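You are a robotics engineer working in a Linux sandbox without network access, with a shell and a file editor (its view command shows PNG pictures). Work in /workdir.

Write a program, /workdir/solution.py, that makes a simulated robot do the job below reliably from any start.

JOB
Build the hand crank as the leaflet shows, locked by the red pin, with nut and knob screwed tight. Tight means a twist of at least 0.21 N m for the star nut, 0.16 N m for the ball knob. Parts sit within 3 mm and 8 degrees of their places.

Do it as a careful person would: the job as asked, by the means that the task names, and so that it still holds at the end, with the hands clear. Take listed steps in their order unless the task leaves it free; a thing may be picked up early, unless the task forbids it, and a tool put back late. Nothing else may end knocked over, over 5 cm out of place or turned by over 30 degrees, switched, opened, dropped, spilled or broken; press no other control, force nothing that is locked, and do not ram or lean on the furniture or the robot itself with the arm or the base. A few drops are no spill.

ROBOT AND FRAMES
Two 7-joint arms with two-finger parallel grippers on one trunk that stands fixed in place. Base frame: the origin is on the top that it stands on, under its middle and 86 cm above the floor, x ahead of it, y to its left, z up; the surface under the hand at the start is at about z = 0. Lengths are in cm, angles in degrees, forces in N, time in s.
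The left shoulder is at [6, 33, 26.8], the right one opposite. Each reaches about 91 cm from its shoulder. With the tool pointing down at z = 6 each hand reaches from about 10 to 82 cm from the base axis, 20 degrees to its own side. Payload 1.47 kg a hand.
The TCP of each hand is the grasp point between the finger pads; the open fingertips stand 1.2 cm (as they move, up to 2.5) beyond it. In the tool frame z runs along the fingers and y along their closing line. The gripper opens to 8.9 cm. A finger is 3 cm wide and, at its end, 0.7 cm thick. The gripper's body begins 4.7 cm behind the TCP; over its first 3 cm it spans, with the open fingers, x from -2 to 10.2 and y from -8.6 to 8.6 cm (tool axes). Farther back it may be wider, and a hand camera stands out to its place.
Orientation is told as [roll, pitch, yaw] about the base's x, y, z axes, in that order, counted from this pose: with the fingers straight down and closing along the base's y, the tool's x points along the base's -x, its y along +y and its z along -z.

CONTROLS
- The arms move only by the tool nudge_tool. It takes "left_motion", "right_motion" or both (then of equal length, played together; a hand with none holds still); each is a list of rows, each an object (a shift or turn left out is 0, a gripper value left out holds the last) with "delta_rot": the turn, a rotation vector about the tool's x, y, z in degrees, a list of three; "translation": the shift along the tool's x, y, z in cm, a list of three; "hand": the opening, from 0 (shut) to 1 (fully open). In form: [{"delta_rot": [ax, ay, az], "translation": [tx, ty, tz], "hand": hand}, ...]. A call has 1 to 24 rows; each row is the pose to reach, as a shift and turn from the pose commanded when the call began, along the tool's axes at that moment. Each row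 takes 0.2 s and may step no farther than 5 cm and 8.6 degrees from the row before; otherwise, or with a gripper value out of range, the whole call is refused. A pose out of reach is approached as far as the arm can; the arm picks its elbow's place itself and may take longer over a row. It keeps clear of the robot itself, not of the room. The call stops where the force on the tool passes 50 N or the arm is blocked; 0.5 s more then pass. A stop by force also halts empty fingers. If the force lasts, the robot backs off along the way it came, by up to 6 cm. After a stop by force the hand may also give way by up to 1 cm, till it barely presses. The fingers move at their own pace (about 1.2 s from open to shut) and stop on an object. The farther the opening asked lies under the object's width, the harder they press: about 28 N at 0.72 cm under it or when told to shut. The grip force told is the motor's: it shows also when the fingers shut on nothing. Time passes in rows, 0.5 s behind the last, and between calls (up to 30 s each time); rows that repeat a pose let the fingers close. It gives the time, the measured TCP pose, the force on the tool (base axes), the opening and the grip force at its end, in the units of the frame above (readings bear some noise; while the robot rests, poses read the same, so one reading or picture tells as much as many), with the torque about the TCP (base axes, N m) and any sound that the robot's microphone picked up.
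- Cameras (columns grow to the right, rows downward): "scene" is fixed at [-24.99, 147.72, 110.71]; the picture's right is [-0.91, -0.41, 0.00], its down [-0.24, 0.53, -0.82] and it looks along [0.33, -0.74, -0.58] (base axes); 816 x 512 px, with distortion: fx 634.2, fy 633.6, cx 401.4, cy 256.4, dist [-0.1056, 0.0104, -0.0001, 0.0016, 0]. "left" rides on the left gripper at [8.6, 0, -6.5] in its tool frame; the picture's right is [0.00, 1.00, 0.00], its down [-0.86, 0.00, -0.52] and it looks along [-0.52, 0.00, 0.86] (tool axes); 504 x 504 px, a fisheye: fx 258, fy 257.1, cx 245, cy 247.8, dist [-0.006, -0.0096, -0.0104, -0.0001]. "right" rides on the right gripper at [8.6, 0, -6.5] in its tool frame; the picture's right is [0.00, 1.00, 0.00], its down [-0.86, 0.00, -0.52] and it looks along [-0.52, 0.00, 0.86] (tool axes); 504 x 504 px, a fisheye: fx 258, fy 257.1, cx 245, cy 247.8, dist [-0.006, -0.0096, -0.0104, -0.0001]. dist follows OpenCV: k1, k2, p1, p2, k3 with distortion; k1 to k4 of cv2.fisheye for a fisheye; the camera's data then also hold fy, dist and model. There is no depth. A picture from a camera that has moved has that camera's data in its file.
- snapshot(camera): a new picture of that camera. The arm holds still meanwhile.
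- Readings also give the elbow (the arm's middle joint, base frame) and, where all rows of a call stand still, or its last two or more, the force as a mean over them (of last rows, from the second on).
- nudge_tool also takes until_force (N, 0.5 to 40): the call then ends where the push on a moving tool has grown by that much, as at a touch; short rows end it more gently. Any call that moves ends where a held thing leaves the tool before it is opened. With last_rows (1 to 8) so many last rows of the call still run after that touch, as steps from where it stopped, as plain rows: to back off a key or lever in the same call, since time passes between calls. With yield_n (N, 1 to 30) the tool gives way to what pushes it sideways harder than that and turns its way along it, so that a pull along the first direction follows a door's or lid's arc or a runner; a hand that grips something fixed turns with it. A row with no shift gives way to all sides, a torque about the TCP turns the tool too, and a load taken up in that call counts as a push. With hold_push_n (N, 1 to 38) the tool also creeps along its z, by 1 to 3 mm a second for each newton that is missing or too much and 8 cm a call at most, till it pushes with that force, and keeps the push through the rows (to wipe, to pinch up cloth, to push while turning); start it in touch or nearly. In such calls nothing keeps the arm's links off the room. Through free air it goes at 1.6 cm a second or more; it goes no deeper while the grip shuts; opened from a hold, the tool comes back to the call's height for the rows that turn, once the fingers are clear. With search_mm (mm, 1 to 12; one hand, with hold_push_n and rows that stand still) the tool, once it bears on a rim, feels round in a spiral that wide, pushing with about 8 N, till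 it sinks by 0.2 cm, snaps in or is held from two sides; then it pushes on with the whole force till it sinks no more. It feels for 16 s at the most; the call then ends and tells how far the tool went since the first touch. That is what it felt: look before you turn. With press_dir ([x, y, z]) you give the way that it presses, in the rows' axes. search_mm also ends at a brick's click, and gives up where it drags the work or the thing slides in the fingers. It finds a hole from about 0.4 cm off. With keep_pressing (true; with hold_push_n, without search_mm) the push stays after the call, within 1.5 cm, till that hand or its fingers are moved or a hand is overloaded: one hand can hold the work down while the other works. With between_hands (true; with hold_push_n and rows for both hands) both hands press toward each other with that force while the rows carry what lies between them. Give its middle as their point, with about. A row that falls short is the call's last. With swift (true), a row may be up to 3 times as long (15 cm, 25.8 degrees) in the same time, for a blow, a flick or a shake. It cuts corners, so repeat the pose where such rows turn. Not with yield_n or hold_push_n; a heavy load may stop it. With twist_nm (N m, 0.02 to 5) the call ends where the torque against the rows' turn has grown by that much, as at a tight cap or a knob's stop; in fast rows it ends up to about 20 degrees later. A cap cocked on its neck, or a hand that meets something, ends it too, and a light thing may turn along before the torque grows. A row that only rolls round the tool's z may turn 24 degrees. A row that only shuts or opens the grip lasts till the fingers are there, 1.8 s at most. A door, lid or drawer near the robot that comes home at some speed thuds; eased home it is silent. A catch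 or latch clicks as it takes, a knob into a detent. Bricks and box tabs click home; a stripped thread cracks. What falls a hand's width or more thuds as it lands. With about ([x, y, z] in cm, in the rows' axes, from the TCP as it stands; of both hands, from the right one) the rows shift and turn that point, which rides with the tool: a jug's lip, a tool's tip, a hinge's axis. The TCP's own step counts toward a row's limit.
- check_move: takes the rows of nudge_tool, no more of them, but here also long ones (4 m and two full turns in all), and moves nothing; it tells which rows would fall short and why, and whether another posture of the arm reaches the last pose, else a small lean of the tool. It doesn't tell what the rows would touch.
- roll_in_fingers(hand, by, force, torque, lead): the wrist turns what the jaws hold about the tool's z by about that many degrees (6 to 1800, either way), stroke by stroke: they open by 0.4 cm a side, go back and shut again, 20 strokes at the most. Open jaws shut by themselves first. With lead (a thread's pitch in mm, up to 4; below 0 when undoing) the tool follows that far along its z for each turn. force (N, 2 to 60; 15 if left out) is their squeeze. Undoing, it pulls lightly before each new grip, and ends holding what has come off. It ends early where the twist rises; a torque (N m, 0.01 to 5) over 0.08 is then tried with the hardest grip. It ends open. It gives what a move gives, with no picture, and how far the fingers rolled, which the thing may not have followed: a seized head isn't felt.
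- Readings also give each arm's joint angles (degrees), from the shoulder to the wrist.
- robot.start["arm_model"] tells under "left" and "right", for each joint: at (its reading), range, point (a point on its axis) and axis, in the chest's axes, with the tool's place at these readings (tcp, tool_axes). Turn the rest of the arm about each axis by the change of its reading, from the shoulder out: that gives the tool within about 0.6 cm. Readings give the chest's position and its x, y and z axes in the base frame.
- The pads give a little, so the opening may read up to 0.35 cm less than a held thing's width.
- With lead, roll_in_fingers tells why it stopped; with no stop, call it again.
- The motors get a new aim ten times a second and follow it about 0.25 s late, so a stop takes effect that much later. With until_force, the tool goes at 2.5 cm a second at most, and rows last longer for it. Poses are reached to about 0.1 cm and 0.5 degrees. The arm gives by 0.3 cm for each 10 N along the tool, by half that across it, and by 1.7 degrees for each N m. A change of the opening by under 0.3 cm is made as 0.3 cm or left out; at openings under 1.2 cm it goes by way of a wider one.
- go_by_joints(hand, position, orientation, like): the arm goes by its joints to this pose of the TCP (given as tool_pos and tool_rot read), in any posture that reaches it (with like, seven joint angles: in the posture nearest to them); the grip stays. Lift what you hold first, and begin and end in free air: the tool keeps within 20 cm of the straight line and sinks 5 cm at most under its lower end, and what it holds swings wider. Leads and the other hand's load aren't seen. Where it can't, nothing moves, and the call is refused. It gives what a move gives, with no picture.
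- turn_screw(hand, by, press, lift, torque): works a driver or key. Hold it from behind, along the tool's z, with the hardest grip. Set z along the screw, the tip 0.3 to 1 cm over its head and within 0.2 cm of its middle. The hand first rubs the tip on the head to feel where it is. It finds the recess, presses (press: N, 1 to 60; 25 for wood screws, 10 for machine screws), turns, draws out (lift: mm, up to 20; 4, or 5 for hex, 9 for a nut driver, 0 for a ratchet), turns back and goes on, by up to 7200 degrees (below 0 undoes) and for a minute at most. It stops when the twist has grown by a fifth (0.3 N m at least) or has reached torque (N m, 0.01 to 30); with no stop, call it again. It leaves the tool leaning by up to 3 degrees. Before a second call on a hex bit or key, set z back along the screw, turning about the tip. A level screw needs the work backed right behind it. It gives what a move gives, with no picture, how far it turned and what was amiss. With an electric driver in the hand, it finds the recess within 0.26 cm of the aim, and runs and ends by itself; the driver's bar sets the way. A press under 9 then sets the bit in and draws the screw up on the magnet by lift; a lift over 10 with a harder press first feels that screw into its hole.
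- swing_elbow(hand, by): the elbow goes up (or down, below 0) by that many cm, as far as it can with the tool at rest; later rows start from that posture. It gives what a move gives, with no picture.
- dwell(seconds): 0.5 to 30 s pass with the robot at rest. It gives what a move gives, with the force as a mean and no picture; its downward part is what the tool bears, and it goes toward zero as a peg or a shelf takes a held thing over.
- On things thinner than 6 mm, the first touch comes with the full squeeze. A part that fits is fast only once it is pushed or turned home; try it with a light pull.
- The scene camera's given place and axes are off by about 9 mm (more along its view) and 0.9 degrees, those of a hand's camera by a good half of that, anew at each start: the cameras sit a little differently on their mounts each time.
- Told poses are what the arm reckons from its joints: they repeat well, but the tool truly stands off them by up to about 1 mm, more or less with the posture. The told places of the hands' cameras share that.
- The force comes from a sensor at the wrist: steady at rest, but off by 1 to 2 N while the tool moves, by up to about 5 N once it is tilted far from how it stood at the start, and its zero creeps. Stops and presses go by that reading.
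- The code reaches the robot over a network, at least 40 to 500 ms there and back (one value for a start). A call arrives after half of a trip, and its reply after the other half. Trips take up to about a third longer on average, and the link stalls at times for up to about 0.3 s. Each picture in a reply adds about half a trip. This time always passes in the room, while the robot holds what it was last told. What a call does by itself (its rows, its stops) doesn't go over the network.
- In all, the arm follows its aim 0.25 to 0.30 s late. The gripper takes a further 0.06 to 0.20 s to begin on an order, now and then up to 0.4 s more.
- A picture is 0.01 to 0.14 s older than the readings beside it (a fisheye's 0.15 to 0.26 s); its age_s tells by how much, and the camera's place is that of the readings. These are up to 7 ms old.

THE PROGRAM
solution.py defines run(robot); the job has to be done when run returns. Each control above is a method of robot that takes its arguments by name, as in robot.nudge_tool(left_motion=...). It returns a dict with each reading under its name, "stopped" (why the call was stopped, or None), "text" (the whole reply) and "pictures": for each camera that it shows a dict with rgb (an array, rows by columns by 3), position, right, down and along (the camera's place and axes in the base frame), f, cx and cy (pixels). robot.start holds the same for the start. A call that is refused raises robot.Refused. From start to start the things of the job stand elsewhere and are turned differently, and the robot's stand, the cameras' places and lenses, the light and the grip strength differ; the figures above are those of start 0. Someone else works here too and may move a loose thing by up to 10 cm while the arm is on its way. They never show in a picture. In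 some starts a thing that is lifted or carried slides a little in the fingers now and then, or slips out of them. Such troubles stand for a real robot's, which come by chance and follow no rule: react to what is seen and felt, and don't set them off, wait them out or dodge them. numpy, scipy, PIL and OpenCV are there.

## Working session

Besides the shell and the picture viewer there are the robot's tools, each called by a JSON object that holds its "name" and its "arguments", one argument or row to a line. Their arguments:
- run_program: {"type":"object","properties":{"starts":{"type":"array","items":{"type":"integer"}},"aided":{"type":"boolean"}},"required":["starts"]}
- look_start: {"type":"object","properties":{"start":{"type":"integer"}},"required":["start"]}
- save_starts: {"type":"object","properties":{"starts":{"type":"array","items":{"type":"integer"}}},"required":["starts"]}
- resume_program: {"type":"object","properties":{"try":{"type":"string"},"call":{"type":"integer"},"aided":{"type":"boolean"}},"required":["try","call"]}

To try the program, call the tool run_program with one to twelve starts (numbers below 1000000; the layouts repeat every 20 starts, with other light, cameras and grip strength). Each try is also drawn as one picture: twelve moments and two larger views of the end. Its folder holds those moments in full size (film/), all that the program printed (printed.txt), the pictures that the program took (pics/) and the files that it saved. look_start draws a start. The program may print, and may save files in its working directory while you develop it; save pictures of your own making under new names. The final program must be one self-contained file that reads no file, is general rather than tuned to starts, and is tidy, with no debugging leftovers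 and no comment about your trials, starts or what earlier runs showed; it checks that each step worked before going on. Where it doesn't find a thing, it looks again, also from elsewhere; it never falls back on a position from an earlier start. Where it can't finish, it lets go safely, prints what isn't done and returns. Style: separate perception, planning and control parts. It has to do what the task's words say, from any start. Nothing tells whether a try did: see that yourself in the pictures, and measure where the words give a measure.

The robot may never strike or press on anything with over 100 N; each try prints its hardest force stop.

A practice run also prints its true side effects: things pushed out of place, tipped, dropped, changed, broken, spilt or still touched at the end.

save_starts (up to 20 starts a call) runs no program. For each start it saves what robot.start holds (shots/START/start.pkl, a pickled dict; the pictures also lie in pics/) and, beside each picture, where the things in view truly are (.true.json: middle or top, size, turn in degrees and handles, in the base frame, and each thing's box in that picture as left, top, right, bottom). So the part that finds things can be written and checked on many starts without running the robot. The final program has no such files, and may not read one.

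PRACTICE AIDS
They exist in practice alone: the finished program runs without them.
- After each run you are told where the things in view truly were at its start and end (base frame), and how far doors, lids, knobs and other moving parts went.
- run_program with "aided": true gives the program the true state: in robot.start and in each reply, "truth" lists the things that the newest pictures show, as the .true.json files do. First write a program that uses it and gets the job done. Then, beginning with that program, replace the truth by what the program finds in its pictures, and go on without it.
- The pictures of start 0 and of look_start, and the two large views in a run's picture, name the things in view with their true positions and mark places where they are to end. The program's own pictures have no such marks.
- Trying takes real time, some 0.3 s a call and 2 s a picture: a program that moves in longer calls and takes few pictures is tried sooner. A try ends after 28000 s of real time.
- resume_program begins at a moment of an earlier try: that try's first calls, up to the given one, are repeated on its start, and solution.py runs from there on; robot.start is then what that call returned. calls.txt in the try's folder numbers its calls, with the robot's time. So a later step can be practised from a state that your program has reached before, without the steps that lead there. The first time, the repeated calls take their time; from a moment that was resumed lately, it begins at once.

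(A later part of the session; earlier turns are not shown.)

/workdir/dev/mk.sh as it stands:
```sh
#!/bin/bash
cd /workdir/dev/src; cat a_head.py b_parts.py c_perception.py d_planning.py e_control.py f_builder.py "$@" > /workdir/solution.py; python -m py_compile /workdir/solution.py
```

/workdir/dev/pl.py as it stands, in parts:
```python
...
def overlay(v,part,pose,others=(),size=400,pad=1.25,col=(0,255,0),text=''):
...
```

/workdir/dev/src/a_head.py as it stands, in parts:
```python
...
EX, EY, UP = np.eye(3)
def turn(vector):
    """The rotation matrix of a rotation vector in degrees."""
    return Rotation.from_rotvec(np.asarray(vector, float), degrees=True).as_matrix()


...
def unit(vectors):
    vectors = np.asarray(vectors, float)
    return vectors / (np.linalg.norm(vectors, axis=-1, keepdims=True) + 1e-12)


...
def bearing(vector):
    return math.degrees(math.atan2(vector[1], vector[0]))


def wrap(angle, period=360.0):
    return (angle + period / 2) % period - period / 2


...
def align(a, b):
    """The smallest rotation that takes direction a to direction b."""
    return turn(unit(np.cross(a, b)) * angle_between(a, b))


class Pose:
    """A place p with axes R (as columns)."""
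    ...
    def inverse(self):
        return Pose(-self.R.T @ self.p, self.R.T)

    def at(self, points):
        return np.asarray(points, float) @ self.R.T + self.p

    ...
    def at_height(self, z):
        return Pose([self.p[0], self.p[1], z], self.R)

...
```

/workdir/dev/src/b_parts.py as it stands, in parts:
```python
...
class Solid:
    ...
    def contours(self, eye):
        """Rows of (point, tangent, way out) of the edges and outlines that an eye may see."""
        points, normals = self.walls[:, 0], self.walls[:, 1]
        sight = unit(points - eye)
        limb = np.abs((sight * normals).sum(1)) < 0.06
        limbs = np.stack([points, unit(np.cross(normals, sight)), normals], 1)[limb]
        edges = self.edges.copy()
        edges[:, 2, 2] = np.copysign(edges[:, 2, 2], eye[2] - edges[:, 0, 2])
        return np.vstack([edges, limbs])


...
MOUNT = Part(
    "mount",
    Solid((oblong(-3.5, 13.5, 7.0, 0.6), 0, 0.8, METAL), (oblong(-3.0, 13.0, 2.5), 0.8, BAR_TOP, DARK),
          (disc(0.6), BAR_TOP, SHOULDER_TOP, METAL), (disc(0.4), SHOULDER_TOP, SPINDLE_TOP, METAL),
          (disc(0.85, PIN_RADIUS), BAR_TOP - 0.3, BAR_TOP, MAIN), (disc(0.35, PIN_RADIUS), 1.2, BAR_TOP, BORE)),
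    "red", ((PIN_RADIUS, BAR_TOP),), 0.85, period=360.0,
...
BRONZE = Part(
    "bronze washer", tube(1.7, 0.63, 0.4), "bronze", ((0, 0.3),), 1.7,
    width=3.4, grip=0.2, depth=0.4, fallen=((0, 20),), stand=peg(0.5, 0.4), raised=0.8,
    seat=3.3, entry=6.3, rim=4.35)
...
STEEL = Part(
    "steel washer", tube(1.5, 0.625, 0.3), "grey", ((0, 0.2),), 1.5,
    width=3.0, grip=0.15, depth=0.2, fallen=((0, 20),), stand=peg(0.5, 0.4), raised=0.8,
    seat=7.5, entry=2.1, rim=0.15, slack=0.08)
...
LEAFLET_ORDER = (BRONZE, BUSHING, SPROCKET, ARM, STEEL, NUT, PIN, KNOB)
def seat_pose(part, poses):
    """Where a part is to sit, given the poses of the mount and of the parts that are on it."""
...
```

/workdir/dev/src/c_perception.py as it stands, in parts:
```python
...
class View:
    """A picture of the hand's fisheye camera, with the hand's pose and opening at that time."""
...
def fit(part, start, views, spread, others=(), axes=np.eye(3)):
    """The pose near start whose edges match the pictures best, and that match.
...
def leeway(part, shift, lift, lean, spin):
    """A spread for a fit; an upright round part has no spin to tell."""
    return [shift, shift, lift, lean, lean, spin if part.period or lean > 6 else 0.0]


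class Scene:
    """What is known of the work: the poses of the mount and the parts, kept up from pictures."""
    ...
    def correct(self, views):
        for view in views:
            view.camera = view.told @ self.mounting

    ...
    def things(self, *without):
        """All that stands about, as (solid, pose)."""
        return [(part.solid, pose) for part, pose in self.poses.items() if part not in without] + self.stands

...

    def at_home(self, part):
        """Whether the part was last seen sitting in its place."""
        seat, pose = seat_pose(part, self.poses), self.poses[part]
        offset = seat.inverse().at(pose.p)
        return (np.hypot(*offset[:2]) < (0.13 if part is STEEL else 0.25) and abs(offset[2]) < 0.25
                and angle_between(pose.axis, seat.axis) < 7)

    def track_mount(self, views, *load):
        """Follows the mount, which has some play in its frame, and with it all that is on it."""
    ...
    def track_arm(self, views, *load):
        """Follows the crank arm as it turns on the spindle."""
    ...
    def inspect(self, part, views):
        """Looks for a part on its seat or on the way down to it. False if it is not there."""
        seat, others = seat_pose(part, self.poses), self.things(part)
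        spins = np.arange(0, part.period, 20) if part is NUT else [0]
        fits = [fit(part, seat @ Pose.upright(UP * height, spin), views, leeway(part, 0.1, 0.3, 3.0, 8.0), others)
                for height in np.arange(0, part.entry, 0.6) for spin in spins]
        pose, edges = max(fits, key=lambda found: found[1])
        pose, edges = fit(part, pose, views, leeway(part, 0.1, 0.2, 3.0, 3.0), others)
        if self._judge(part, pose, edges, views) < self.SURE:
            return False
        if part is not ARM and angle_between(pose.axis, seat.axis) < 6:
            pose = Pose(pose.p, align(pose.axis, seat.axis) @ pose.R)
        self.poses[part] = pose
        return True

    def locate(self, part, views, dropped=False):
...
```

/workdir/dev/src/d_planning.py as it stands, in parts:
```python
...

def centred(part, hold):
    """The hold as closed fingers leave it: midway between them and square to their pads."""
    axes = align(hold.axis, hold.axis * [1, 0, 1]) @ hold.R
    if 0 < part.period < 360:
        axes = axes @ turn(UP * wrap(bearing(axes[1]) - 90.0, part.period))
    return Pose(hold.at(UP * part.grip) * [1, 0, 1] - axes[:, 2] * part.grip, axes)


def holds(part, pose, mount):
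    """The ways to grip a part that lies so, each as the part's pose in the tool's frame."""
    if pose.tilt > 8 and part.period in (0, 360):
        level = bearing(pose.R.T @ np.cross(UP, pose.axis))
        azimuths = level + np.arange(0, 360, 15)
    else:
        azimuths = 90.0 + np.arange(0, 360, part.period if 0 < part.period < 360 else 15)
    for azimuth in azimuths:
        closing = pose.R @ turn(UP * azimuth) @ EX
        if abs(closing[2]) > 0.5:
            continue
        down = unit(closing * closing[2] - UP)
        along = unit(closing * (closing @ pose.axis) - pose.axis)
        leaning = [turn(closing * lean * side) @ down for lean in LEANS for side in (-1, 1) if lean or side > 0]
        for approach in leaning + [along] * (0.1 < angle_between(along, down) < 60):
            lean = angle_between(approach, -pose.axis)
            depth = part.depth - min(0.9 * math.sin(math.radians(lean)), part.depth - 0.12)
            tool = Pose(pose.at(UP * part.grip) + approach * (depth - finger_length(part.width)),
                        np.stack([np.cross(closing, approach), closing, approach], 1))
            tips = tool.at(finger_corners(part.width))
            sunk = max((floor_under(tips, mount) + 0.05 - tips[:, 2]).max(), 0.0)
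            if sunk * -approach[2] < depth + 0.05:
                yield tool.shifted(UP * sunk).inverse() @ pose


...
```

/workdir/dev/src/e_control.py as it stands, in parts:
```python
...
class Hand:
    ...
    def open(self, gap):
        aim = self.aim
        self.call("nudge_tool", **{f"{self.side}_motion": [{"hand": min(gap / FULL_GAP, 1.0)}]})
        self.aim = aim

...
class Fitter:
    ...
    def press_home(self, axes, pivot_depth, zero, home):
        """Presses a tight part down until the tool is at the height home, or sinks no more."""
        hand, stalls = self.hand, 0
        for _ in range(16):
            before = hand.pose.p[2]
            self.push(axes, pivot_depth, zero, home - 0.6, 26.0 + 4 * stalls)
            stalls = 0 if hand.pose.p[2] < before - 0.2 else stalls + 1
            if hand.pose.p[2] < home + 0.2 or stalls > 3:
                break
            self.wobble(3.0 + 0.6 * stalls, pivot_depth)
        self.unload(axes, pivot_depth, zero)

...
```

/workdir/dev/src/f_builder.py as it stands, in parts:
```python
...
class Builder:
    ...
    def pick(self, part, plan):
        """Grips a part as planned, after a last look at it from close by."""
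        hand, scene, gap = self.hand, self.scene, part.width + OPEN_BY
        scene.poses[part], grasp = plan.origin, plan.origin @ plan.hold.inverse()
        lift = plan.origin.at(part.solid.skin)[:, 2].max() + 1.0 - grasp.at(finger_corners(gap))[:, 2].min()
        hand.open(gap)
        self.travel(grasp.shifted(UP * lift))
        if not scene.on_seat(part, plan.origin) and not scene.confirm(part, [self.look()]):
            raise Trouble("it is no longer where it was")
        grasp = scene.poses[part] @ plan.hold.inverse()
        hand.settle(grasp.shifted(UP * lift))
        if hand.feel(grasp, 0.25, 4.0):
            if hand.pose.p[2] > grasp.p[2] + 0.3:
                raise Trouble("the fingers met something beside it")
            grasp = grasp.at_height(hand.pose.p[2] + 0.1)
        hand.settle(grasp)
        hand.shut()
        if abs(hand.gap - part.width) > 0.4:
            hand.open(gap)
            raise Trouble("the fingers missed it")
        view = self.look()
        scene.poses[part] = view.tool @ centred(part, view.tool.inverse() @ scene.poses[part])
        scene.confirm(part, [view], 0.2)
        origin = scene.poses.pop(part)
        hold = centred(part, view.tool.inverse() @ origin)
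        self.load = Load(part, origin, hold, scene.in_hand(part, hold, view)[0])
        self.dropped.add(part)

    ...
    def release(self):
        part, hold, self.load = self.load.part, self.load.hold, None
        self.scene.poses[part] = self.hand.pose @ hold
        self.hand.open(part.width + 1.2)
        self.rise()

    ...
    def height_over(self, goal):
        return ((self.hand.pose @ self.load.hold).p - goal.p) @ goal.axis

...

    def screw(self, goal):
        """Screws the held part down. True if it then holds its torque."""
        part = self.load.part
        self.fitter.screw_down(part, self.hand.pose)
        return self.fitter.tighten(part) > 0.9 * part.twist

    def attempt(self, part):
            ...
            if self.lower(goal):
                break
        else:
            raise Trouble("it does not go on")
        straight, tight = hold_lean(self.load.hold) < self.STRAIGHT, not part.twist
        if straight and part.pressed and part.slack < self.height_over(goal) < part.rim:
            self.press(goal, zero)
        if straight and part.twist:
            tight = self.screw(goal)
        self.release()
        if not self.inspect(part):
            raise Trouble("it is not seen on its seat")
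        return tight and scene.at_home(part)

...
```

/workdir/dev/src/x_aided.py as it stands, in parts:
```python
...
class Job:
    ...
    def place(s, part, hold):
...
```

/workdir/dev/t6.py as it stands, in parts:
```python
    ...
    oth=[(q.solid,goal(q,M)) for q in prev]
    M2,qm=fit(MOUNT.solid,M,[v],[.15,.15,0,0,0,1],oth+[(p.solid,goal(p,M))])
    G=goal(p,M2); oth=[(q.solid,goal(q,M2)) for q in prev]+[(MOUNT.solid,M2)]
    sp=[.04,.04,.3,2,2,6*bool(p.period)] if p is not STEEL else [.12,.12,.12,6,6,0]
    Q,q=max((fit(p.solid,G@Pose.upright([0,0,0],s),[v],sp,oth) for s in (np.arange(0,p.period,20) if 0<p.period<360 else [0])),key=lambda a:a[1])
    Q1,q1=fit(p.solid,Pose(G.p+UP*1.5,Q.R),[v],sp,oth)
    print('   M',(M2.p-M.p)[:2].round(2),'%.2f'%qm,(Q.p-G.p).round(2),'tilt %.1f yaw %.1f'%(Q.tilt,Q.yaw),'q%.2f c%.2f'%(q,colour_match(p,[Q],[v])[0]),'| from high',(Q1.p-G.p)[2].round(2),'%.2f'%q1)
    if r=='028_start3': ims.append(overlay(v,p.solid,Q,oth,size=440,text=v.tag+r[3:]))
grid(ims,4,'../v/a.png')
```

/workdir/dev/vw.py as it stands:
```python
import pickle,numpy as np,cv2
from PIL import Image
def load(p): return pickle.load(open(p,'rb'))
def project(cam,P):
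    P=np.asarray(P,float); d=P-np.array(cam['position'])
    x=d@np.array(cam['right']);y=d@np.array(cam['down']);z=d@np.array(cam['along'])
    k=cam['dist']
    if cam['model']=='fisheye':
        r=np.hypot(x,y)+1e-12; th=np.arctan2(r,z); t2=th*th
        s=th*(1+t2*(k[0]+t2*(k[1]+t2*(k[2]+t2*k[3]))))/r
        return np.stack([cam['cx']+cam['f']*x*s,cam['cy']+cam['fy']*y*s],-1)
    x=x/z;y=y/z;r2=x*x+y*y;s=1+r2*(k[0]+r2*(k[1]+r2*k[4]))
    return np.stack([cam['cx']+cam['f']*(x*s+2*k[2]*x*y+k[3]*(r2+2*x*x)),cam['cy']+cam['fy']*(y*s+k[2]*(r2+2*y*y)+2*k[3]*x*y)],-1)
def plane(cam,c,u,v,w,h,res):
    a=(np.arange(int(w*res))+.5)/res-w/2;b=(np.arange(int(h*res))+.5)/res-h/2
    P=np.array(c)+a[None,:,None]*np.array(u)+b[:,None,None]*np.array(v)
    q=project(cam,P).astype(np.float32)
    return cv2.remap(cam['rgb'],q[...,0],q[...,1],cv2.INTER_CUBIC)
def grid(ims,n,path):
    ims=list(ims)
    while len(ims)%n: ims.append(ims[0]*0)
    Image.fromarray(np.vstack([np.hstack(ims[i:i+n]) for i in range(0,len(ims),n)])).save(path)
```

```bash
cd /workdir; head -90 runs/030_start9/dbg.txt | cut -c1-200
```

```text
  33 _find mount () 0.93 [31.38 25.95  8.58] t0.0 y-90.0 TRUE d[ 0.08 -0.05  0.48] t0 y-90.0 (4s)
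  60 feel_board 3.32 seen 3.78 
  60 track_mount True [31.37 25.95  8.12] t0.0 y-90.0 TRUE d[ 0.07 -0.05  0.02] t0 y-90.0 
  60 _find bronze washer () 0.95 [21.84 42.98  4.32] t0.0 y0.0 TRUE d[ 0.04 -0.02  0.02] t0 y-90.0 
  60 _find brass bushing () 0.80 [25.38 50.48  5.2 ] t0.0 y-0.0 TRUE d[ 0.08 -0.02  0.  ] t0 y-90.0 
  60 _find sprocket () 0.82 [33.38 43.96  5.15] t0.0 y0.1 TRUE d[ 0.08 -0.04  0.05] t0 y-90.0 
  60 _find crank arm () 0.96 [36.86  7.15  4.55] t0.0 y-90.0 TRUE d[ 0.06 -0.05  0.05] t0 y-90.0 
  60 _find steel washer () 0.99 [20.84 34.97  4.27] t0.0 y0.0 TRUE d[ 0.04 -0.03  0.07] t0 y-90.0 
  60 _find star nut () 0.92 [21.34 16.95  4.1 ] t0.0 y29.9 TRUE d[ 0.04 -0.05  0.  ] t0 y-90.0 
  60 _find red pin () 0.99 [26.34  1.42  6.92] t0.0 y-0.0 TRUE d[ 0.04 -0.08  0.02] t0 y-90.0 
  60 _find ball knob () 0.97 [23.28  8.91  5.37] t0.0 y-0.0 TRUE d[-0.02 -0.09  0.07] t0 y-90.0 
  60 ===== bronze washer pic 8
  60 transfer bronze washer lean 0 grasp [21.84 42.98  6.37] y-90 l0 release y-90 l0 checks 2 
  84 confirm bronze washer True 0.90/0.90 [21.88 43.02  4.32] t0.0 y-0.0 TRUE d[0.08 0.02 0.02] t0 y-90.0 
  95 confirm bronze washer True 0.87/0.87 [22.02 42.98  4.32] t0.1 y0.0 TRUE d[ 0.12 -0.02  0.02] t0 y-90.0 
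  95 in_hand 0.90 [-0.07  0.08  0.07] [-0.3 -0.7  0. ] 
 104 in_hand 0.81 [ 0.01 -0.    0.04] [ 0.   0.6 -0. ] 
 104 check_hold [31.38 30.93 14.71] t0.2 y0.0 TRUE d[-0.02 -0.07  0.11] t0 y-90.0 3.4 
 104 track_mount True [31.38 25.96  8.12] t0.0 y-90.1 TRUE d[ 0.08 -0.04  0.02] t0 y-90.0 
 124 lower True 0.03 [ 0.01 -0.08] [-0.2  0.4  0.4] 
 134 track_mount True [31.4  25.95  8.12] t0.0 y-90.0 TRUE d[ 0.1  -0.05  0.02] t0 y-90.0 
 134 inspect bronze washer True 0.96/0.96 (array([0.02, 0.05, 0.13]), '[31.45 30.94  6.96] t0.0 y-90.0 TRUE d[ 0.15 -0.06  0.16] t0 y-90.0') 
 134 ===== brass bushing pic 13
 134 transfer brass bushing lean 0 grasp [25.38 50.48  7.8 ] y-90 l0 release y-90 l0 checks 2 
 148 confirm brass bushing True 0.94/0.94 [25.39 50.5   5.2 ] t0.0 y-0.0 TRUE d[ 0.09 -0.    0.  ] t0 y-90.0 
 158 confirm brass bushing True 0.93/0.93 [25.45 50.44  5.2 ] t0.0 y-0.0 TRUE d[ 0.05 -0.06  0.  ] t0 y-90.0 
 158 in_hand 0.91 [-0.    0.05  0.02] [ 0.4  0.4 -0. ] 
 168 in_hand 0.92 [-0.04  0.01  0.09] [-0.3  0.6 -0. ] 
 168 check_hold [31.48 30.99 16.43] t0.6 y-0.1 TRUE d[ 0.08 -0.11  0.13] t1 y-90.0 1.81 
 168 track_mount True [31.39 25.98  8.12] t0.0 y-90.1 TRUE d[ 0.09 -0.02  0.02] t0 y-90.0 
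 194 find_hole [-0.03 -0.08  0.01] 
 195 lower True 0.01 [-0.02 -0.09] [0.2 0.  0.3] 
 205 track_mount True [31.42 25.95  8.12] t0.0 y-90.2 TRUE d[ 0.12 -0.05  0.02] t0 y-90.0 
 205 inspect brass bushing True 0.77/0.77 (array([ 0.02,  0.  , -0.  ]), '[31.44 30.92  8.92] t0.0 y-90.2 TRUE d[ 0.04 -0.08  0.02] t0 y-90.0') 
 205 ===== sprocket pic 18
 205 transfer sprocket lean 0 grasp [33.38 43.96  7.9 ] y-90 l0 release y-90 l0 checks 2 
 218 confirm sprocket True 0.76/0.76 [33.39 43.95  5.15] t0.0 y0.2 TRUE d[ 0.09 -0.05  0.05] t0 y-90.0 
 230 confirm sprocket True 0.73/0.73 [33.53 43.95  5.15] t0.1 y0.5 TRUE d[ 0.13 -0.05  0.05] t0 y-90.0 
 230 in_hand 0.76 [ 0.15  0.07 -0.1 ] [ 0.2  0.8 -0.1] 
 240 in_hand 0.71 [ 0.03 -0.05 -0.06] [0.  0.4 0.2] 
 240 check_hold [31.45 30.9  16.43] t0.1 y0.2 TRUE d[ 0.05 -0.1   0.03] t0 y-90.0 2.41 
 240 track_mount True [31.41 25.95  8.12] t0.0 y-90.2 TRUE d[ 0.11 -0.05  0.02] t0 y-90.0 
 254 lower True 3.56 [-0.01 -0.08] [ 0.2 -0.1 -1.9] 
 282 push [31.32 30.85 13.35] [-0.34  1.56 25.73] home 11.42 
 289 push [31.37 30.88 13.32] [-1.3  -0.39 27.57] home 11.42 
 297 push [31.35 30.86 13.31] [ 0.85 -0.06 28.42] home 11.42 
 304 push [31.36 30.86 13.31] [-0.82  0.28 33.2 ] home 11.42 
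 323 push [31.21 30.87 11.41] [-1.98  0.57 37.48] home 11.42 
 326 press 0.02 
 336 track_mount True [31.37 25.94  8.12] t0.0 y-89.9 TRUE d[ 0.07 -0.06  0.02] t0 y-90.0 
 336 inspect sprocket True 0.63/0.63 (array([-0.04, -0.04,  0.11]), '[31.33 30.98  8.99] t0.0 y-90.4 TRUE d[ 0.03 -0.02  0.19] t0 y-90.0') 
 336 ===== crank arm pic 23
 336 transfer crank arm lean 0 grasp [36.86 12.95  5.8 ] y-90 l0 release y-90 l0 checks 2 
 349 confirm crank arm True 0.94/0.94 [36.88  7.12  4.55] t0.0 y-90.0 TRUE d[ 0.08 -0.08  0.05] t0 y-90.0 
 362 confirm crank arm True 0.90/0.90 [36.89  7.11  4.55] t0.0 y-90.2 TRUE d[ 0.09 -0.09  0.05] t0 y-90.0 
 362 in_hand 0.92 [-0.04  0.08  0.04] [-0.1 -0.4  0. ] 
 372 in_hand 0.92 [ 0.01  0.03 -0.02] [-0.1  0.1 -0. ] 
 372 check_hold [31.26 25.15 15.78] t0.2 y-90.7 TRUE d[ 0.06 -0.05  0.08] t0 y-91.0 4.4 
 372 track_mount True [31.41 25.95  8.12] t0.0 y-89.9 TRUE d[ 0.11 -0.05  0.02] t0 y-90.0 
 384 lower True 1.70 [-0.06 -0.04] [-0.1 -0.1 -1. ] 
 404 push [31.2  30.97 11.37] [ 0.95  1.2  21.05] home 11.42 
 409 press -0.01 
 418 track_mount True [31.37 25.97  8.12] t0.0 y-89.8 TRUE d[ 0.07 -0.03  0.02] t0 y-90.0 
 418 inspect crank arm True 0.91/0.91 (array([-0.03, -0.04,  0.08]), '[31.28 25.14  9.94] t3.2 y-90.4 TRUE d[ 0.08 -0.06  0.04] t3 y-90.0') 
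 418 ===== steel washer pic 28
 418 transfer steel washer lean 7 grasp [20.98 35.22  6.6 ] y-120 l7 release y-90 l7 checks 2 
 433 confirm steel washer True 0.82/0.82 [20.87 34.95  4.27] t0.0 y0.0 TRUE d[ 0.07 -0.05  0.07] t0 y-90.0 
 442 confirm steel washer True 0.77/0.77 [20.94 34.86  4.27] t0.1 y0.0 TRUE d[ 0.04 -0.14 -0.03] t3 y-89.0 
 442 in_hand 0.78 [-0.08  0.1   0.09] [-0.9 -1.2 -0. ] 
 452 in_hand 0.68 [-0.06  0.    0.06] [-0.4  0.8 -0. ] 
 452 check_hold [31.36 30.97 14.71] t0.1 y30.1 TRUE d[ 0.06 -0.13  0.01] t3 y-59.0 3.0 
 452 track_mount True [31.4  25.95  8.12] t0.0 y-89.8 TRUE d[ 0.1  -0.05  0.02] t0 y-90.0 
 471 find_hole [-0.18  0.07  0.13] 
 472 lower True 0.07 [-0.16  0.08] [ 0.  -0.1  1.3] 
 482 track_mount True [31.35 25.97  8.12] t0.0 y-89.7 TRUE d[ 0.05 -0.03  0.02] t0 y-90.0 
 482 track_arm True [31.32 25.13  9.96] t3.1 y-89.9 TRUE d[ 0.12 -0.07  0.06] t3 y-90.0 
 482 inspect steel washer True 0.87/0.87 (array([ 0.  , -0.04,  0.32]), '[31.28 30.97 11.3 ] t0.0 y-89.7 TRUE d[ 0.08 -0.03  0.3 ] t1 y-59.0') 
 482 ===== steel washer pic 33
 482 transfer steel washer lean 0 grasp [31.28 30.97 13.56] y-90 l0 release y-90 l0 checks 2 
 502 TROUBLE the fingers missed it [31.64 30.94 13.76] 4.55 
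 504 ===== steel washer pic 33
 510 track_mount True [31.35 25.97  8.12] t0.0 y-89.7 TRUE d[ 0.15 -0.03  0.02] t0 y-90.0 
 510 track_arm True [31.3  25.14  9.93] t3.6 y-90.0 TRUE d[ 0.1  -0.06  0.03] t4 y-90.0 
 510 inspect steel washer True 0.86/0.86 (array([ 0.07, -0.16,  0.24]), '[31.16 30.89 11.21] t0.0 y-89.7 TRUE d[ 0.06 -0.11  0.11] t10 y-58.0') 
 510 transfer steel washer lean 0 grasp [31.16 30.89 13.48] y-90 l0 release y-90 l0 checks 2 
 533 TROUBLE the fingers missed it [31.61 30.89 13.75] 4.62 
 534 ===== steel washer pic 35
 541 track_mount True [31.34 25.98  8.12] t0.0 y-89.6 TRUE d[ 0.14 -0.02  0.02] t0 y-90.0 
 541 track_arm True [31.3  25.15  9.93] t3.6 y-90.1 TRUE d[ 0.1  -0.05  0.03] t4 y-90.0 
 541 inspect steel washer True 0.86/0.86 (array([ 0.04, -0.19,  0.26]), '[31.11 30.93 11.23] t0.0 y-89.6 TRUE d[ 0.11 -0.07  0.13] t10 y-58.0') 
```

```bash
cd /workdir/dev; cat >> pl.py <<'E'
BY={p.name:p for p in [MOUNT,*LEAFLET_ORDER]}
def replay(name):
    """views of an x_debug run, each with .scene (as it was before the picture) and .load"""
    L=loadrun('/workdir/runs/'+name); V=[]
    first=next(l['scene'] for l in L if l['scene'])
    for l in L:
        v=View(l['cam'],Pose(*l['tool']),l['gap']); v.tag=l['tag']; v.truth=l['truth']; v.part=BY.get(l['part']); v.clock=l['clock']
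        d=l['scene'] or first; s=Scene.__new__(Scene); s.mounting=Pose(*d['mounting']); s.poses={BY[k]:Pose(*P) for k,P in d['poses'].items()}
        s.fitted=[BY[k] for k in d['fitted']]; s.stands=[(BY[k].stand,Pose(p,R)) for k,p,R in d['stands']]
        v.scene=s; s.correct([v]); v.load=l['load'] and {k:Pose(*P) for k,P in l['load'].items()}; V.append(v)
    return V
E
cat > t8.py <<'E'
from pl import *
V=replay('030_start9')
ims=[]
vs=V[31:33]; sc=vs[0].scene; sc.track_mount(vs); sc.track_arm(vs); seat=seat_pose(STEEL,sc.poses); oth=sc.things(STEEL)
for h in (0,.1,.2,.3,.6):
    P,q=fit(STEEL,seat@Pose(UP*h),vs,leeway(STEEL,.1,.02,1,0),oth); print(h,seat.inverse().at(P.p),P.tilt,q)
    if h in(0,.3): ims+=[overlay(v,STEEL,P,oth,size=400,pad=1.6,text=str(h)) for v in vs]
ims+=[overlay(v,STEEL,seat,oth,size=400,pad=1.6,text='after') for v in V[33:35]]
v=V[29]; ims.append(overlay(v,STEEL,v.scene.poses[STEEL],size=400,pad=1.8,text='grip'))
v=V[30]; ims.append(overlay(v,STEEL,v.tool@v.load['hold'],size=400,pad=1.8,text='above'))
grid(ims,4,'../v/a.png')
E
python t8.py
```

```text
0 [ 0.06 -0.04  0.  ] 0.4762218740753615 0.8231553435325623
0.1 [ 0.03 -0.03  0.11] 0.19204834283389807 0.8839778304100037
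0.2 [ 0.02 -0.04  0.2 ] 0.18268448081334004 0.8791420459747314
0.3 [-0.01 -0.04  0.3 ] 0.7082051195297631 0.8726080060005188
0.6 [-0.07 -0.03  0.59] 0.04428912655907434 0.7512916922569275
```

View /workdir/v/a.png

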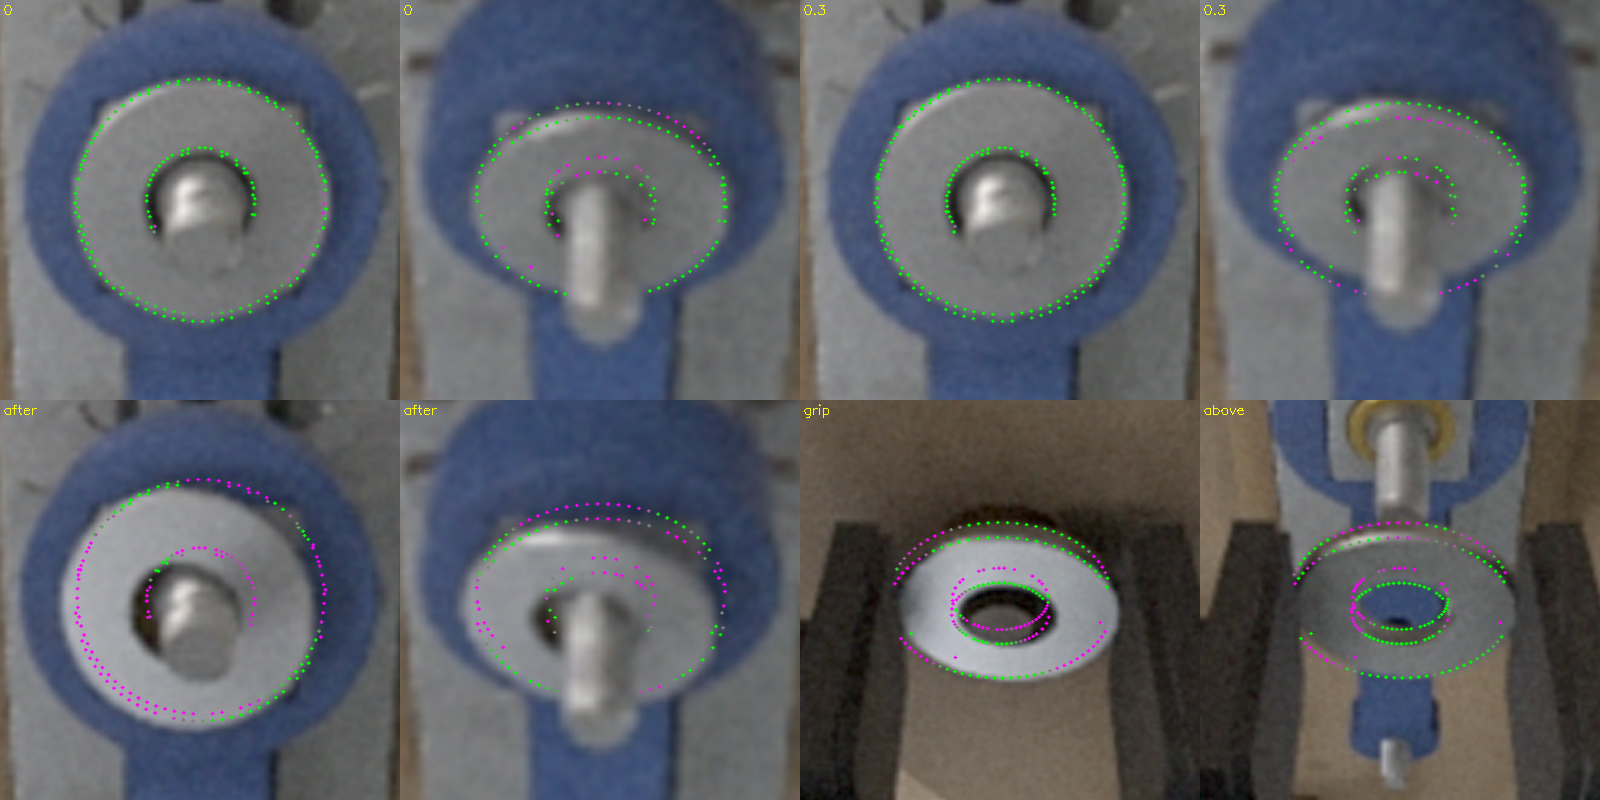

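```bash
cd /workdir/dev; python - <<'E'
s=open('src/b_parts.py').read()
s=s.replace('''        edges = self.edges.copy()
        edges[:, 2, 2] = np.copysign(edges[:, 2, 2], eye[2] - edges[:, 0, 2])
''','''        back = unit(eye - self.edges[:, 0])
        facing = np.maximum((back * self.edges[:, 2])[:, :2].sum(1), back[:, 2] * self.edges[:, 2, 2]) > -0.03
        edges = self.edges[facing]
        edges[:, 2, 2] = np.copysign(edges[:, 2, 2], back[facing, 2])
''')
open('src/b_parts.py','w').write(s)
s=open('src/d_planning.py').read()
a=s.index('def centred('); b=s.index('def holds(')
s=s[:a]+'''def squared(part, hold):
    """The hold as closed fingers leave it: square to their pads."""
    axes = align(hold.axis, hold.axis * [1, 0, 1]) @ hold.R
    if 0 < part.period < 360:
        axes = axes @ turn(UP * wrap(bearing(axes[1]) - 90.0, part.period))
    return Pose(hold.at(UP * part.grip) - axes[:, 2] * part.grip, axes)


'''+s[b:]
open('src/d_planning.py','w').write(s)
s=open('src/f_builder.py').read()
s=s.replace('centred(','squared(')
s=s.replace('''        scene.poses[part] = view.tool @ squared(part, view.tool.inverse() @ scene.poses[part])
''','''        scene.poses[part] = view.tool @ squared(part, grasp_hold)
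''').replace('''        grasp = scene.poses[part] @ plan.hold.inverse()
''','''        grasp = scene.poses[part] @ plan.hold.inverse()
''').replace("squared(part, grasp_hold)","squared(part, view.tool.inverse() @ scene.poses[part])")
open('src/f_builder.py','w').write(s)
s=open('src/e_control.py').read()
s=s.replace("stalls > 3:","stalls > 4:")
open('src/e_control.py','w').write(s)
E
python t8.py; sed -i 's/fit(p.solid,/fit(p,/g; s/fit(MOUNT.solid,/fit(MOUNT,/; s/overlay(v,p.solid,/overlay(v,p,/' t6.py; python t6.py | cut -c1-120 | head -30
```

```text
0 [ 0.04 -0.03  0.  ] 0.32824036632507275 0.8944774866104126
0.1 [ 0.02 -0.03  0.1 ] 0.2871496827875635 0.8928574323654175
0.2 [-0.01 -0.04  0.2 ] 0.5324602562761417 0.8974459171295166
0.3 [-0.03 -0.04  0.29] 0.0653895801596867 0.8449525237083435
0.6 [-0.09 -0.03  0.59] 0.13184470692285988 0.7450981736183167
bronze washer
   M [ 0.05 -0.04] 0.92 [ 0.01 -0.    0.04] tilt 0.5 yaw -90.1 q1.00 c0.60 | from high 0.26 1.00
   M [-0.1  -0.04] 0.93 [0.01 0.   0.03] tilt 0.3 yaw -90.0 q0.99 c0.55 | from high 0.41 0.99
   M [0.04 0.14] 0.92 [0.02 0.   0.06] tilt 0.2 yaw -89.9 q1.00 c0.52 | from high 0.44 0.99
   M [-0.    0.03] 0.92 [ 0.01  0.02 -0.06] tilt 0.3 yaw -89.8 q1.00 c0.61 | from high 0.41 0.99
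   M [ 0.13 -0.01] 0.92 [0.01 0.01 0.11] tilt 0.2 yaw -90.2 q1.00 c0.56 | from high 0.41 1.00
brass bushing
   M [ 0.04 -0.02] 0.89 [ 0.02 -0.01 -0.01] tilt 0.5 yaw -90.1 q0.80 c0.34 | from high 1.33 0.48
   M [-0.11 -0.03] 0.93 [ 0.05  0.01 -0.11] tilt 0.6 yaw -90.0 q0.62 c0.31 | from high 0.71 0.58
   M [0.08 0.14] 0.93 [0.02 0.03 0.08] tilt 0.5 yaw -89.9 q0.84 c0.31 | from high 0.77 0.54
   M [0.01 0.03] 0.93 [-0.    0.01  0.05] tilt 0.2 yaw -89.8 q0.73 c0.30 | from high 0.71 0.59
   M [0.13 0.  ] 0.93 [ 0.01  0.01 -0.02] tilt 0.3 yaw -90.2 q0.65 c0.35 | from high 0.7 0.51
sprocket
   M [-0.01 -0.04] 0.90 [-0.1   0.03 -0.03] tilt 1.3 yaw -90.9 q0.64 c0.76 | from high 1.25 0.33
   M [-0.1  -0.02] 0.92 [0.01 0.05 0.1 ] tilt 0.2 yaw -90.1 q0.72 c0.78 | from high 1.13 0.39
   M [0.04 0.14] 0.93 [-0.01 -0.    0.21] tilt 0.1 yaw -0.2 q0.73 c0.74 | from high 0.32 0.73
   M [-0.02  0.1 ] 0.93 [-0.03  0.08 -0.04] tilt 0.7 yaw -0.4 q0.65 c0.78 | from high 1.77 0.37
   M [ 0.06 -0.09] 0.93 [-0.02  0.07  0.19] tilt 0.3 yaw -90.2 q0.70 c0.81 | from high 0.72 0.56
crank arm
   M [-0.09 -0.  ] 0.90 [0.03 0.05 0.08] tilt 3.2 yaw -89.9 q0.92 c0.86 | from high 0.89 0.59
   M [0.02 0.14] 0.91 [-0.01  0.01  0.11] tilt 3.6 yaw -89.9 q0.82 c0.86 | from high 0.34 0.68
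   M [0.07 0.11] 0.93 [-0.03  0.06  0.09] tilt 3.7 yaw -90.1 q0.89 c0.86 | from high 1.51 0.46
   M [ 0.09 -0.11] 0.94 [-0.01  0.07  0.13] tilt 3.4 yaw -89.9 q0.89 c0.86 | from high 1.35 0.51
steel washer
   M [-0.1  -0.04] 0.89 [ 0.02 -0.01  0.04] tilt 1.1 yaw -89.8 q0.98 c0.84 | from high 1.44 0.53
   M [0.04 0.13] 0.91 [0.07 0.   0.03] tilt 0.6 yaw -89.9 q0.96 c0.88 | from high 1.47 0.51
   M [0.07 0.08] 0.91 [ 0.02 -0.01  0.05] tilt 1.3 yaw -89.8 q0.97 c0.85 | from high 1.42 0.59
   M [-0.03 -0.09] 0.95 [ 0.15 -0.07  0.07] tilt 3.6 yaw -89.6 q0.97 c0.84 | from high 1.47 0.60
star nut
   M [-0.11 -0.03] 0.92 [0.03 0.02 0.02] tilt 0.4 yaw -108.2 q0.93 c0.82 | from high 0.1 0.95
```

```bash
cd /workdir/dev; python - <<'E'
s=open('src/c_perception.py').read()
s=s.replace('''    def at_home(self, part):
        """Whether the part was last seen sitting in its place."""''','''    def at_home(self, part, felt=False):
        """Whether the part was last seen sitting in its place; a touch that felt it there tells its height best."""''')
s=s.replace("and abs(offset[2]) < 0.25\n                and angle","and abs(offset[2]) < (0.5 if felt else 0.25)\n                and angle")
s=s.replace('''            pose = Pose(pose.p, align(pose.axis, seat.axis) @ pose.R)
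''','''            pose = Pose(pose.p, align(pose.axis, seat.axis) @ pose.R)
        if part in (BRONZE, STEEL) and pose.p[2] < seat.p[2] + 0.45:
            pose = pose.at_height(seat.p[2])    # a washer's two rims look alike, so its height is told no finer
''')
open('src/c_perception.py','w').write(s)
s=open('src/f_builder.py').read()
s=s.replace('''            tight = self.screw(goal)
        self.release()
''','''            tight = self.screw()
        felt = not part.twist and abs(self.height_over(goal)) < 0.22
        self.release()
''').replace("return tight and scene.at_home(part)","return tight and scene.at_home(part, felt)").replace("def screw(self, goal)","def screw(self)")
open('src/f_builder.py','w').write(s)
E
./mk.sh x_debug.py
```

```text
(no output)
```

{"name": "run_program", "arguments": {
  "starts": [2,9]
}}

```text
start 2: the program ran to its end; ended at 1646 s after 994 calls; force stops 2, the hardest at 50 N; side effects: none; picture: runs/031_start2/film.png
truly, at the start (base frame, cm): bronze thrust washer middle [26.8, 48.0, 4.3], turned -90.0 degrees; brass bushing middle [30.3, 55.5, 5.2], turned -90.0 degrees; chain sprocket middle [38.3, 49.0, 5.1], turned -90.0 degrees; crank arm middle [41.8, 12.2, 4.5], turned -90.0 degrees; steel top washer middle [25.8, 40.0, 4.2], turned -90.0 degrees; lock pin middle [31.3, 6.5, 6.9], turned -90.0 degrees; star nut middle [26.3, 22.0, 4.1], turned -90.0 degrees; ball knob middle [28.3, 14.0, 5.3], turned -90.0 degrees; plywood sample middle [30.0, 71.0, 0.6], turned 90.0 degrees; nail middle [56.0, -15.0, 8.1], slid to 0.0 (shut 0.0, open 3.6); burred steel strip middle [41.0, -15.0, 0.3], turned 86.0 degrees; bright steel slide plate middle [29.0, 91.0, 0.4], turned 90.0 degrees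; crank mount middle [36.3, 31.0, 8.1], turned -90.0 degrees; crank parts board middle [34.3, 31.0, 4.3], turned -90.0 degrees
truly, at the end (base frame, cm): chain sprocket middle [36.4, 36.1, 8.9], turned -88.0 degrees; crank arm middle [36.6, 30.2, 9.9], turned -88.0 degrees; steel top washer middle [36.4, 36.1, 10.9], turned -90.0 degrees; lock pin middle [36.5, 29.6, 8.1], turned -88.0 degrees; star nut middle [36.3, 36.0, 11.9], turned -110.0 degrees; ball knob middle [36.8, 23.4, 11.5], turned -117.0 degrees; crank mount middle [36.3, 31.0, 8.1], turned -90.0 degrees; crank parts board middle [34.3, 31.0, 4.3], turned -90.0 degrees; corded drill middle [39.1, -40.1, 3.1], turned -180.0 degrees; crank leaflet middle [58.0, 28.0, 13.0], turned -90.0 degrees; drill trigger middle [37.1, -38.4, 2.3], slid to -0.0 (shut 0.0, open 0.8); wing nut middle [58.4, 42.1, 38.1], turned 102.0 degrees; drill chuck middle [50.6, -33.5, 3.1], turned to 0.0 degrees (shut 0.0, open 360.0); bottom right sixteen-drawer parts cabinet drawer middle [61.3, 40.5, 38.9], slid to 0.0 (shut 0.0, open 12.5); burred steel strip middle [41.0, -15.0, 0.3], turned 86.0 degrees; nail middle [56.0, -15.0, 8.1], slid to 0.0 (shut 0.0, open 3.6)
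truly, parts that move: nail slides from 0 (shut) to 36 (open) mm: 0 at the start, 0 to 0 on the way, 0 at the end; drill chuck turns from 0 (shut) to 360 (open) degrees: 0 at the start, 0 to 0 on the way, 0 at the end; bottom third sixteen-drawer parts cabinet drawer slides from 0 (shut) to 125 (open) mm: 0 at the start, 0 to 0 on the way, 0 at the end; bottom right sixteen-drawer parts cabinet drawer slides from 0 (shut) to 125 (open) mm: 0 at the start, 0 to 0 on the way, 0 at the end; drill trigger slides from 0 (shut) to 8 (open) mm: -0 at the start, -0 to -0 on the way, -0 at the end
ball knob: it is no longer where it was
Stopped: the ball knob could not be fitted
Not fitted: ball knob

start 9: the program ran to its end; ended at 1083 s after 574 calls; force stops 0; side effects: none; picture: runs/031_start9/film.png
truly, at the start (base frame, cm): bronze thrust washer middle [21.8, 43.0, 4.3], turned -90.0 degrees; brass bushing middle [25.3, 50.5, 5.2], turned -90.0 degrees; chain sprocket middle [33.3, 44.0, 5.1], turned -90.0 degrees; crank arm middle [36.8, 7.2, 4.5], turned -90.0 degrees; steel top washer middle [20.8, 35.0, 4.2], turned -90.0 degrees; lock pin middle [26.3, 1.5, 6.9], turned -90.0 degrees; star nut middle [21.3, 17.0, 4.1], turned -90.0 degrees; ball knob middle [23.3, 9.0, 5.3], turned -90.0 degrees; nut middle [53.4, 46.8, 37.6], turned 102.0 degrees; wing nut middle [53.4, 37.0, 38.1], turned 102.0 degrees; bottom third sixteen-drawer parts cabinet drawer middle [56.3, 45.2, 38.9], slid to 0.0 (shut 0.0, open 12.5); bottom second sixteen-drawer parts cabinet drawer middle [56.3, 54.9, 38.9], slid to 0.0 (shut 0.0, open 12.5); bottom right sixteen-drawer parts cabinet drawer middle [56.3, 35.5, 38.9], slid to 0.0 (shut 0.0, open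 12.5); crank leaflet middle [53.0, 23.0, 13.0], turned -90.0 degrees; crank mount middle [31.3, 26.0, 8.1], turned -90.0 degrees; crank parts board middle [29.3, 26.0, 4.3], turned -90.0 degrees
truly, at the end (base frame, cm): chain sprocket middle [31.3, 31.1, 8.9], turned -89.0 degrees; crank arm middle [31.4, 25.3, 9.9], turned -89.0 degrees; steel top washer middle [31.3, 31.1, 10.9], turned -62.0 degrees; lock pin middle [31.4, 24.6, 8.0], turned -91.0 degrees; star nut middle [31.3, 31.1, 11.9], turned -107.0 degrees; ball knob middle [31.5, 18.5, 11.5], turned -89.0 degrees; crank mount middle [31.3, 26.1, 8.1], turned -90.0 degrees; crank parts board middle [29.3, 26.0, 4.3], turned -90.0 degrees; wing nut middle [53.4, 37.0, 38.1], turned 102.0 degrees; crank leaflet middle [53.0, 23.0, 13.0], turned -90.0 degrees; bottom right sixteen-drawer parts cabinet drawer middle [56.3, 35.5, 38.9], slid to 0.0 (shut 0.0, open 12.5); nail middle [51.0, -20.0, 8.1], slid to 0.0 (shut 0.0, open 3.6); nut middle [53.4, 46.8, 37.6], turned 102.0 degrees; corded drill middle [34.1, -45.1, 3.1], turned 180.0 degrees; bottom third sixteen-drawer parts cabinet drawer middle [56.3, 45.2, 38.9], slid to 0.0 (shut 0.0, open 12.5); burred steel strip middle [36.0, -20.0, 0.3], turned 86.0 degrees
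truly, parts that move: bottom third sixteen-drawer parts cabinet drawer slides from 0 (shut) to 125 (open) mm: 0 at the start, 0 to 0 on the way, 0 at the end; bottom second sixteen-drawer parts cabinet drawer slides from 0 (shut) to 125 (open) mm: 0 at the start, 0 to 0 on the way, 0 at the end; bottom right sixteen-drawer parts cabinet drawer slides from 0 (shut) to 125 (open) mm: 0 at the start, 0 to 0 on the way, 0 at the end; nail slides from 0 (shut) to 36 (open) mm: 0 at the start, 0 to 0 on the way, 0 at the end; drill chuck turns from 0 (shut) to 360 (open) degrees: 0 at the start, 0 to 0 on the way, 0 at the end
crank arm: it is no longer where it was
The crank is built, locked and screwed tight.
```

```bash
cd /workdir; grep -v "_find\|in_hand\|push\|confirm.*True" runs/031_start2/dbg.txt | cut -c1-190 | tail -n +20 | head -95
```

```text
 346 transfer sprocket lean 0 grasp [36.32 36.09 13.42] y-90 l0 release y-90 l0 checks 2 
 369 lower True 1.83 [-0.18  0.14] [-0.7  0.1  0. ] 
 433 press 1.88 
 442 inspect sprocket True 0.73/0.73 (array([0.03, 0.02, 1.84]), '[36.36 36.11 10.69] t0.0 y-89.7') 
 442 ===== sprocket pic 26
 442 transfer sprocket lean 0 grasp [36.36 36.11 13.43] y-90 l0 release y-90 l0 checks 2 
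 465 lower True 1.87 [-0.07  0.14] [-1.4 -0.1  0.4] 
 516 press 0.03 
 526 inspect sprocket True 0.67/0.67 (array([-0.07, -0.02,  0.05]), '[36.24 36.23  8.89] t0.0 y-90.2') 
 526 ===== crank arm pic 29
 526 transfer crank arm lean 0 grasp [41.89 18.19  5.77] y-90 l0 release y-90 l0 checks 2 
 563 check_hold [36.14 30.3  15.68] t0.3 y-90.7 4.4 
 578 lower True 0.06 [-0.06 -0.02] [-0.2  0.   0.5] 
 587 inspect crank arm True 0.90/0.90 (array([-0.03, -0.06,  0.12]), '[36.24 30.33  9.82] t4.6 y-89.9') 
 587 ===== steel washer pic 34
 587 transfer steel washer lean 0 grasp [25.82 40.13  6.51] y-90 l0 release y-89 l0 checks 2 
 624 check_hold [36.24 36.17 14.61] t0.3 y1.0 3.0 
 637 lower True 0.01 [0.01 0.  ] [-0.8 -0.1  0.7] 
 648 track_arm True [36.26 30.32  9.82] t4.8 y-89.9 
 648 inspect steel washer True 0.86/0.86 (array([0.01, 0.03, 0.  ]), '[36.3  36.16 10.95] t0.0 y-89.4') 
 648 ===== star nut pic 39
 648 transfer star nut lean 0 grasp [26.37 22.15  6.14] y-90 l0 release y-89 l0 checks 2 
 685 check_hold [36.3  36.18 15.36] t0.4 y30.7 3.11 
 696 lower True 0.78 [ 0.03 -0.06] [ 0.9 -0.5  1.2] 
 867 screw_down 6.08 None 
 876 tighten 0.35 3.03 
 889 track_arm True [36.37 30.34  9.91] t4.2 y-89.4 
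 889 inspect star nut True 0.98/0.98 (array([0.01, 0.03, 0.03]), '[36.35 36.12 11.92] t0.0 y-109.4') 
 889 ===== red pin pic 44
 889 transfer red pin lean 0 grasp [31.42  6.63 11.4 ] y-90 l0 release y-90 l0 checks 2 
 927 check_hold [36.3  29.69 14.88] t0.1 y0.0 1.78 
 927 track_arm True [36.38 30.33  9.96] t4.3 y-89.4 
 943 lower True -0.02 [0.05 0.02] [-0.5  0.   0.7] 
 953 track_arm True [36.39 30.32  9.94] t4.7 y-89.4 
 953 inspect red pin True 0.98/0.98 (array([-0.16,  0.05,  0.01]), '[36.44 29.78  8.1 ] t0.0 y-90.0') 
 953 ===== ball knob pic 49
 953 transfer ball knob lean 0 grasp [28.36 14.14  6.68] y-90 l0 release y-89 l5 checks 2 
 967 confirm ball knob False 0.00/0.09 [28.36 14.14  5.34] t0.0 y-0.0 
 967 TROUBLE it is no longer where it was [28.4  14.07 10.6 ] 5.4 
 969 ===== ball knob pic 50
1000 transfer ball knob lean 0 grasp [25.34  7.36  6.68] y-60 l0 release y-89 l5 checks 2 
1040 check_hold [36.7  23.38 14.41] t5.1 y-29.1 3.77 
1040 track_arm True [36.39 30.3   9.94] t4.4 y-89.4 
1047 lower True 0.80 [0.05 0.02] [-0.5  0.   1. ] 
1217 screw_down 5.87 None 
1221 tighten 0.28 3.77 
1236 track_arm True [36.49 30.33 10.08] t4.3 y-89.7 
1236 inspect ball knob True 0.98/0.98 (array([ 0.1 , -0.09, -0.34]), '[36.54 23.46 11.44] t4.3 y-89.7') 
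1236 ===== ball knob pic 63
1236 transfer ball knob lean 0 grasp [36.61 23.4  12.78] y-90 l4 release y-90 l4 checks 2 
1260 lower True -0.32 [0.17 0.02] [-0.7 -0.1  1.5] 
1273 screw_down 0.00 None 
1279 tighten 0.28 3.77 
1288 track_arm True [36.52 30.35 10.11] t4.8 y-89.5 
1288 inspect ball knob True 0.99/0.99 (array([ 0.14, -0.2 , -0.43]), '[36.49 23.46 11.42] t4.8 y-89.6') 
1288 ===== ball knob pic 66
1288 transfer ball knob lean 0 grasp [36.59 23.4  12.75] y-89 l5 release y-89 l5 checks 2 
1312 lower True -0.41 [ 0.23 -0.04] [-1.   0.   1.1] 
1325 screw_down 0.00 None 
1331 tighten 0.29 3.77 
1340 track_arm True [36.54 30.31 10.12] t5.1 y-89.4 
1340 inspect ball knob True 0.99/0.99 (array([ 0.1 , -0.19, -0.42]), '[36.55 23.45 11.46] t5.1 y-89.5') 
1340 ===== ball knob pic 69
1340 transfer ball knob lean 0 grasp [36.65 23.4  12.79] y-89 l5 release y-89 l5 checks 2 
1360 lower True -0.41 [ 0.13 -0.08] [-0.8 -0.1  1.1] 
1373 screw_down 0.00 None 
1379 tighten 0.29 3.77 
1388 track_arm True [36.57 30.32 10.09] t5.2 y-89.1 
1388 inspect ball knob True 0.98/0.98 (array([ 0.12, -0.16, -0.43]), '[36.64 23.44 11.4 ] t5.2 y-89.1') 
1388 ===== ball knob pic 72
1388 transfer ball knob lean 0 grasp [36.75 23.39 12.74] y-89 l5 release y-89 l5 checks 2 
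1411 lower True -0.40 [ 0.17 -0.1 ] [-0.6  0.4  1.2] 
1426 screw_down 0.00 None 
1432 tighten 0.30 3.77 
1441 track_arm True [36.61 30.34 10.09] t5.5 y-88.8 
1441 inspect ball knob True 0.97/0.97 (array([ 0.13, -0.14, -0.41]), '[36.74 23.45 11.42] t5.5 y-88.8') 
1441 ===== ball knob pic 75
1441 transfer ball knob lean 0 grasp [36.86 23.4  12.75] y-89 l6 release y-89 l6 checks 2 
1465 lower True -0.38 [ 0.14 -0.03] [-1.   0.2  1.4] 
1478 screw_down 0.00 None 
1482 tighten 0.27 3.77 
1491 track_arm True [36.66 30.33 10.07] t5.8 y-88.5 
1491 inspect ball knob True 0.97/0.97 (array([ 0.12, -0.17, -0.41]), '[36.82 23.44 11.4 ] t5.8 y-88.5') 
1491 ===== ball knob pic 78
1491 transfer ball knob lean 0 grasp [36.94 23.38 12.73] y-88 l6 release y-88 l6 checks 2 
1511 lower True -0.39 [ 0.23 -0.12] [-1.1  0.2  1.2] 
1524 screw_down 0.01 None 
1528 tighten 0.28 3.77 
1538 track_arm True [36.69 30.3  10.06] t6.0 y-88.2 
1538 inspect ball knob True 0.97/0.97 (array([ 0.06, -0.21, -0.35]), '[36.85 23.47 11.43] t6.0 y-88.2') 
1538 ===== ball knob pic 81
1538 transfer ball knob lean 0 grasp [36.98 23.41 12.76] y-88 l6 release y-88 l6 checks 2 
1560 lower True -0.32 [ 0.14 -0.12] [-1.1  0.3  1.2] 
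1575 screw_down 0.01 None 
1581 tighten 0.29 3.77 
```

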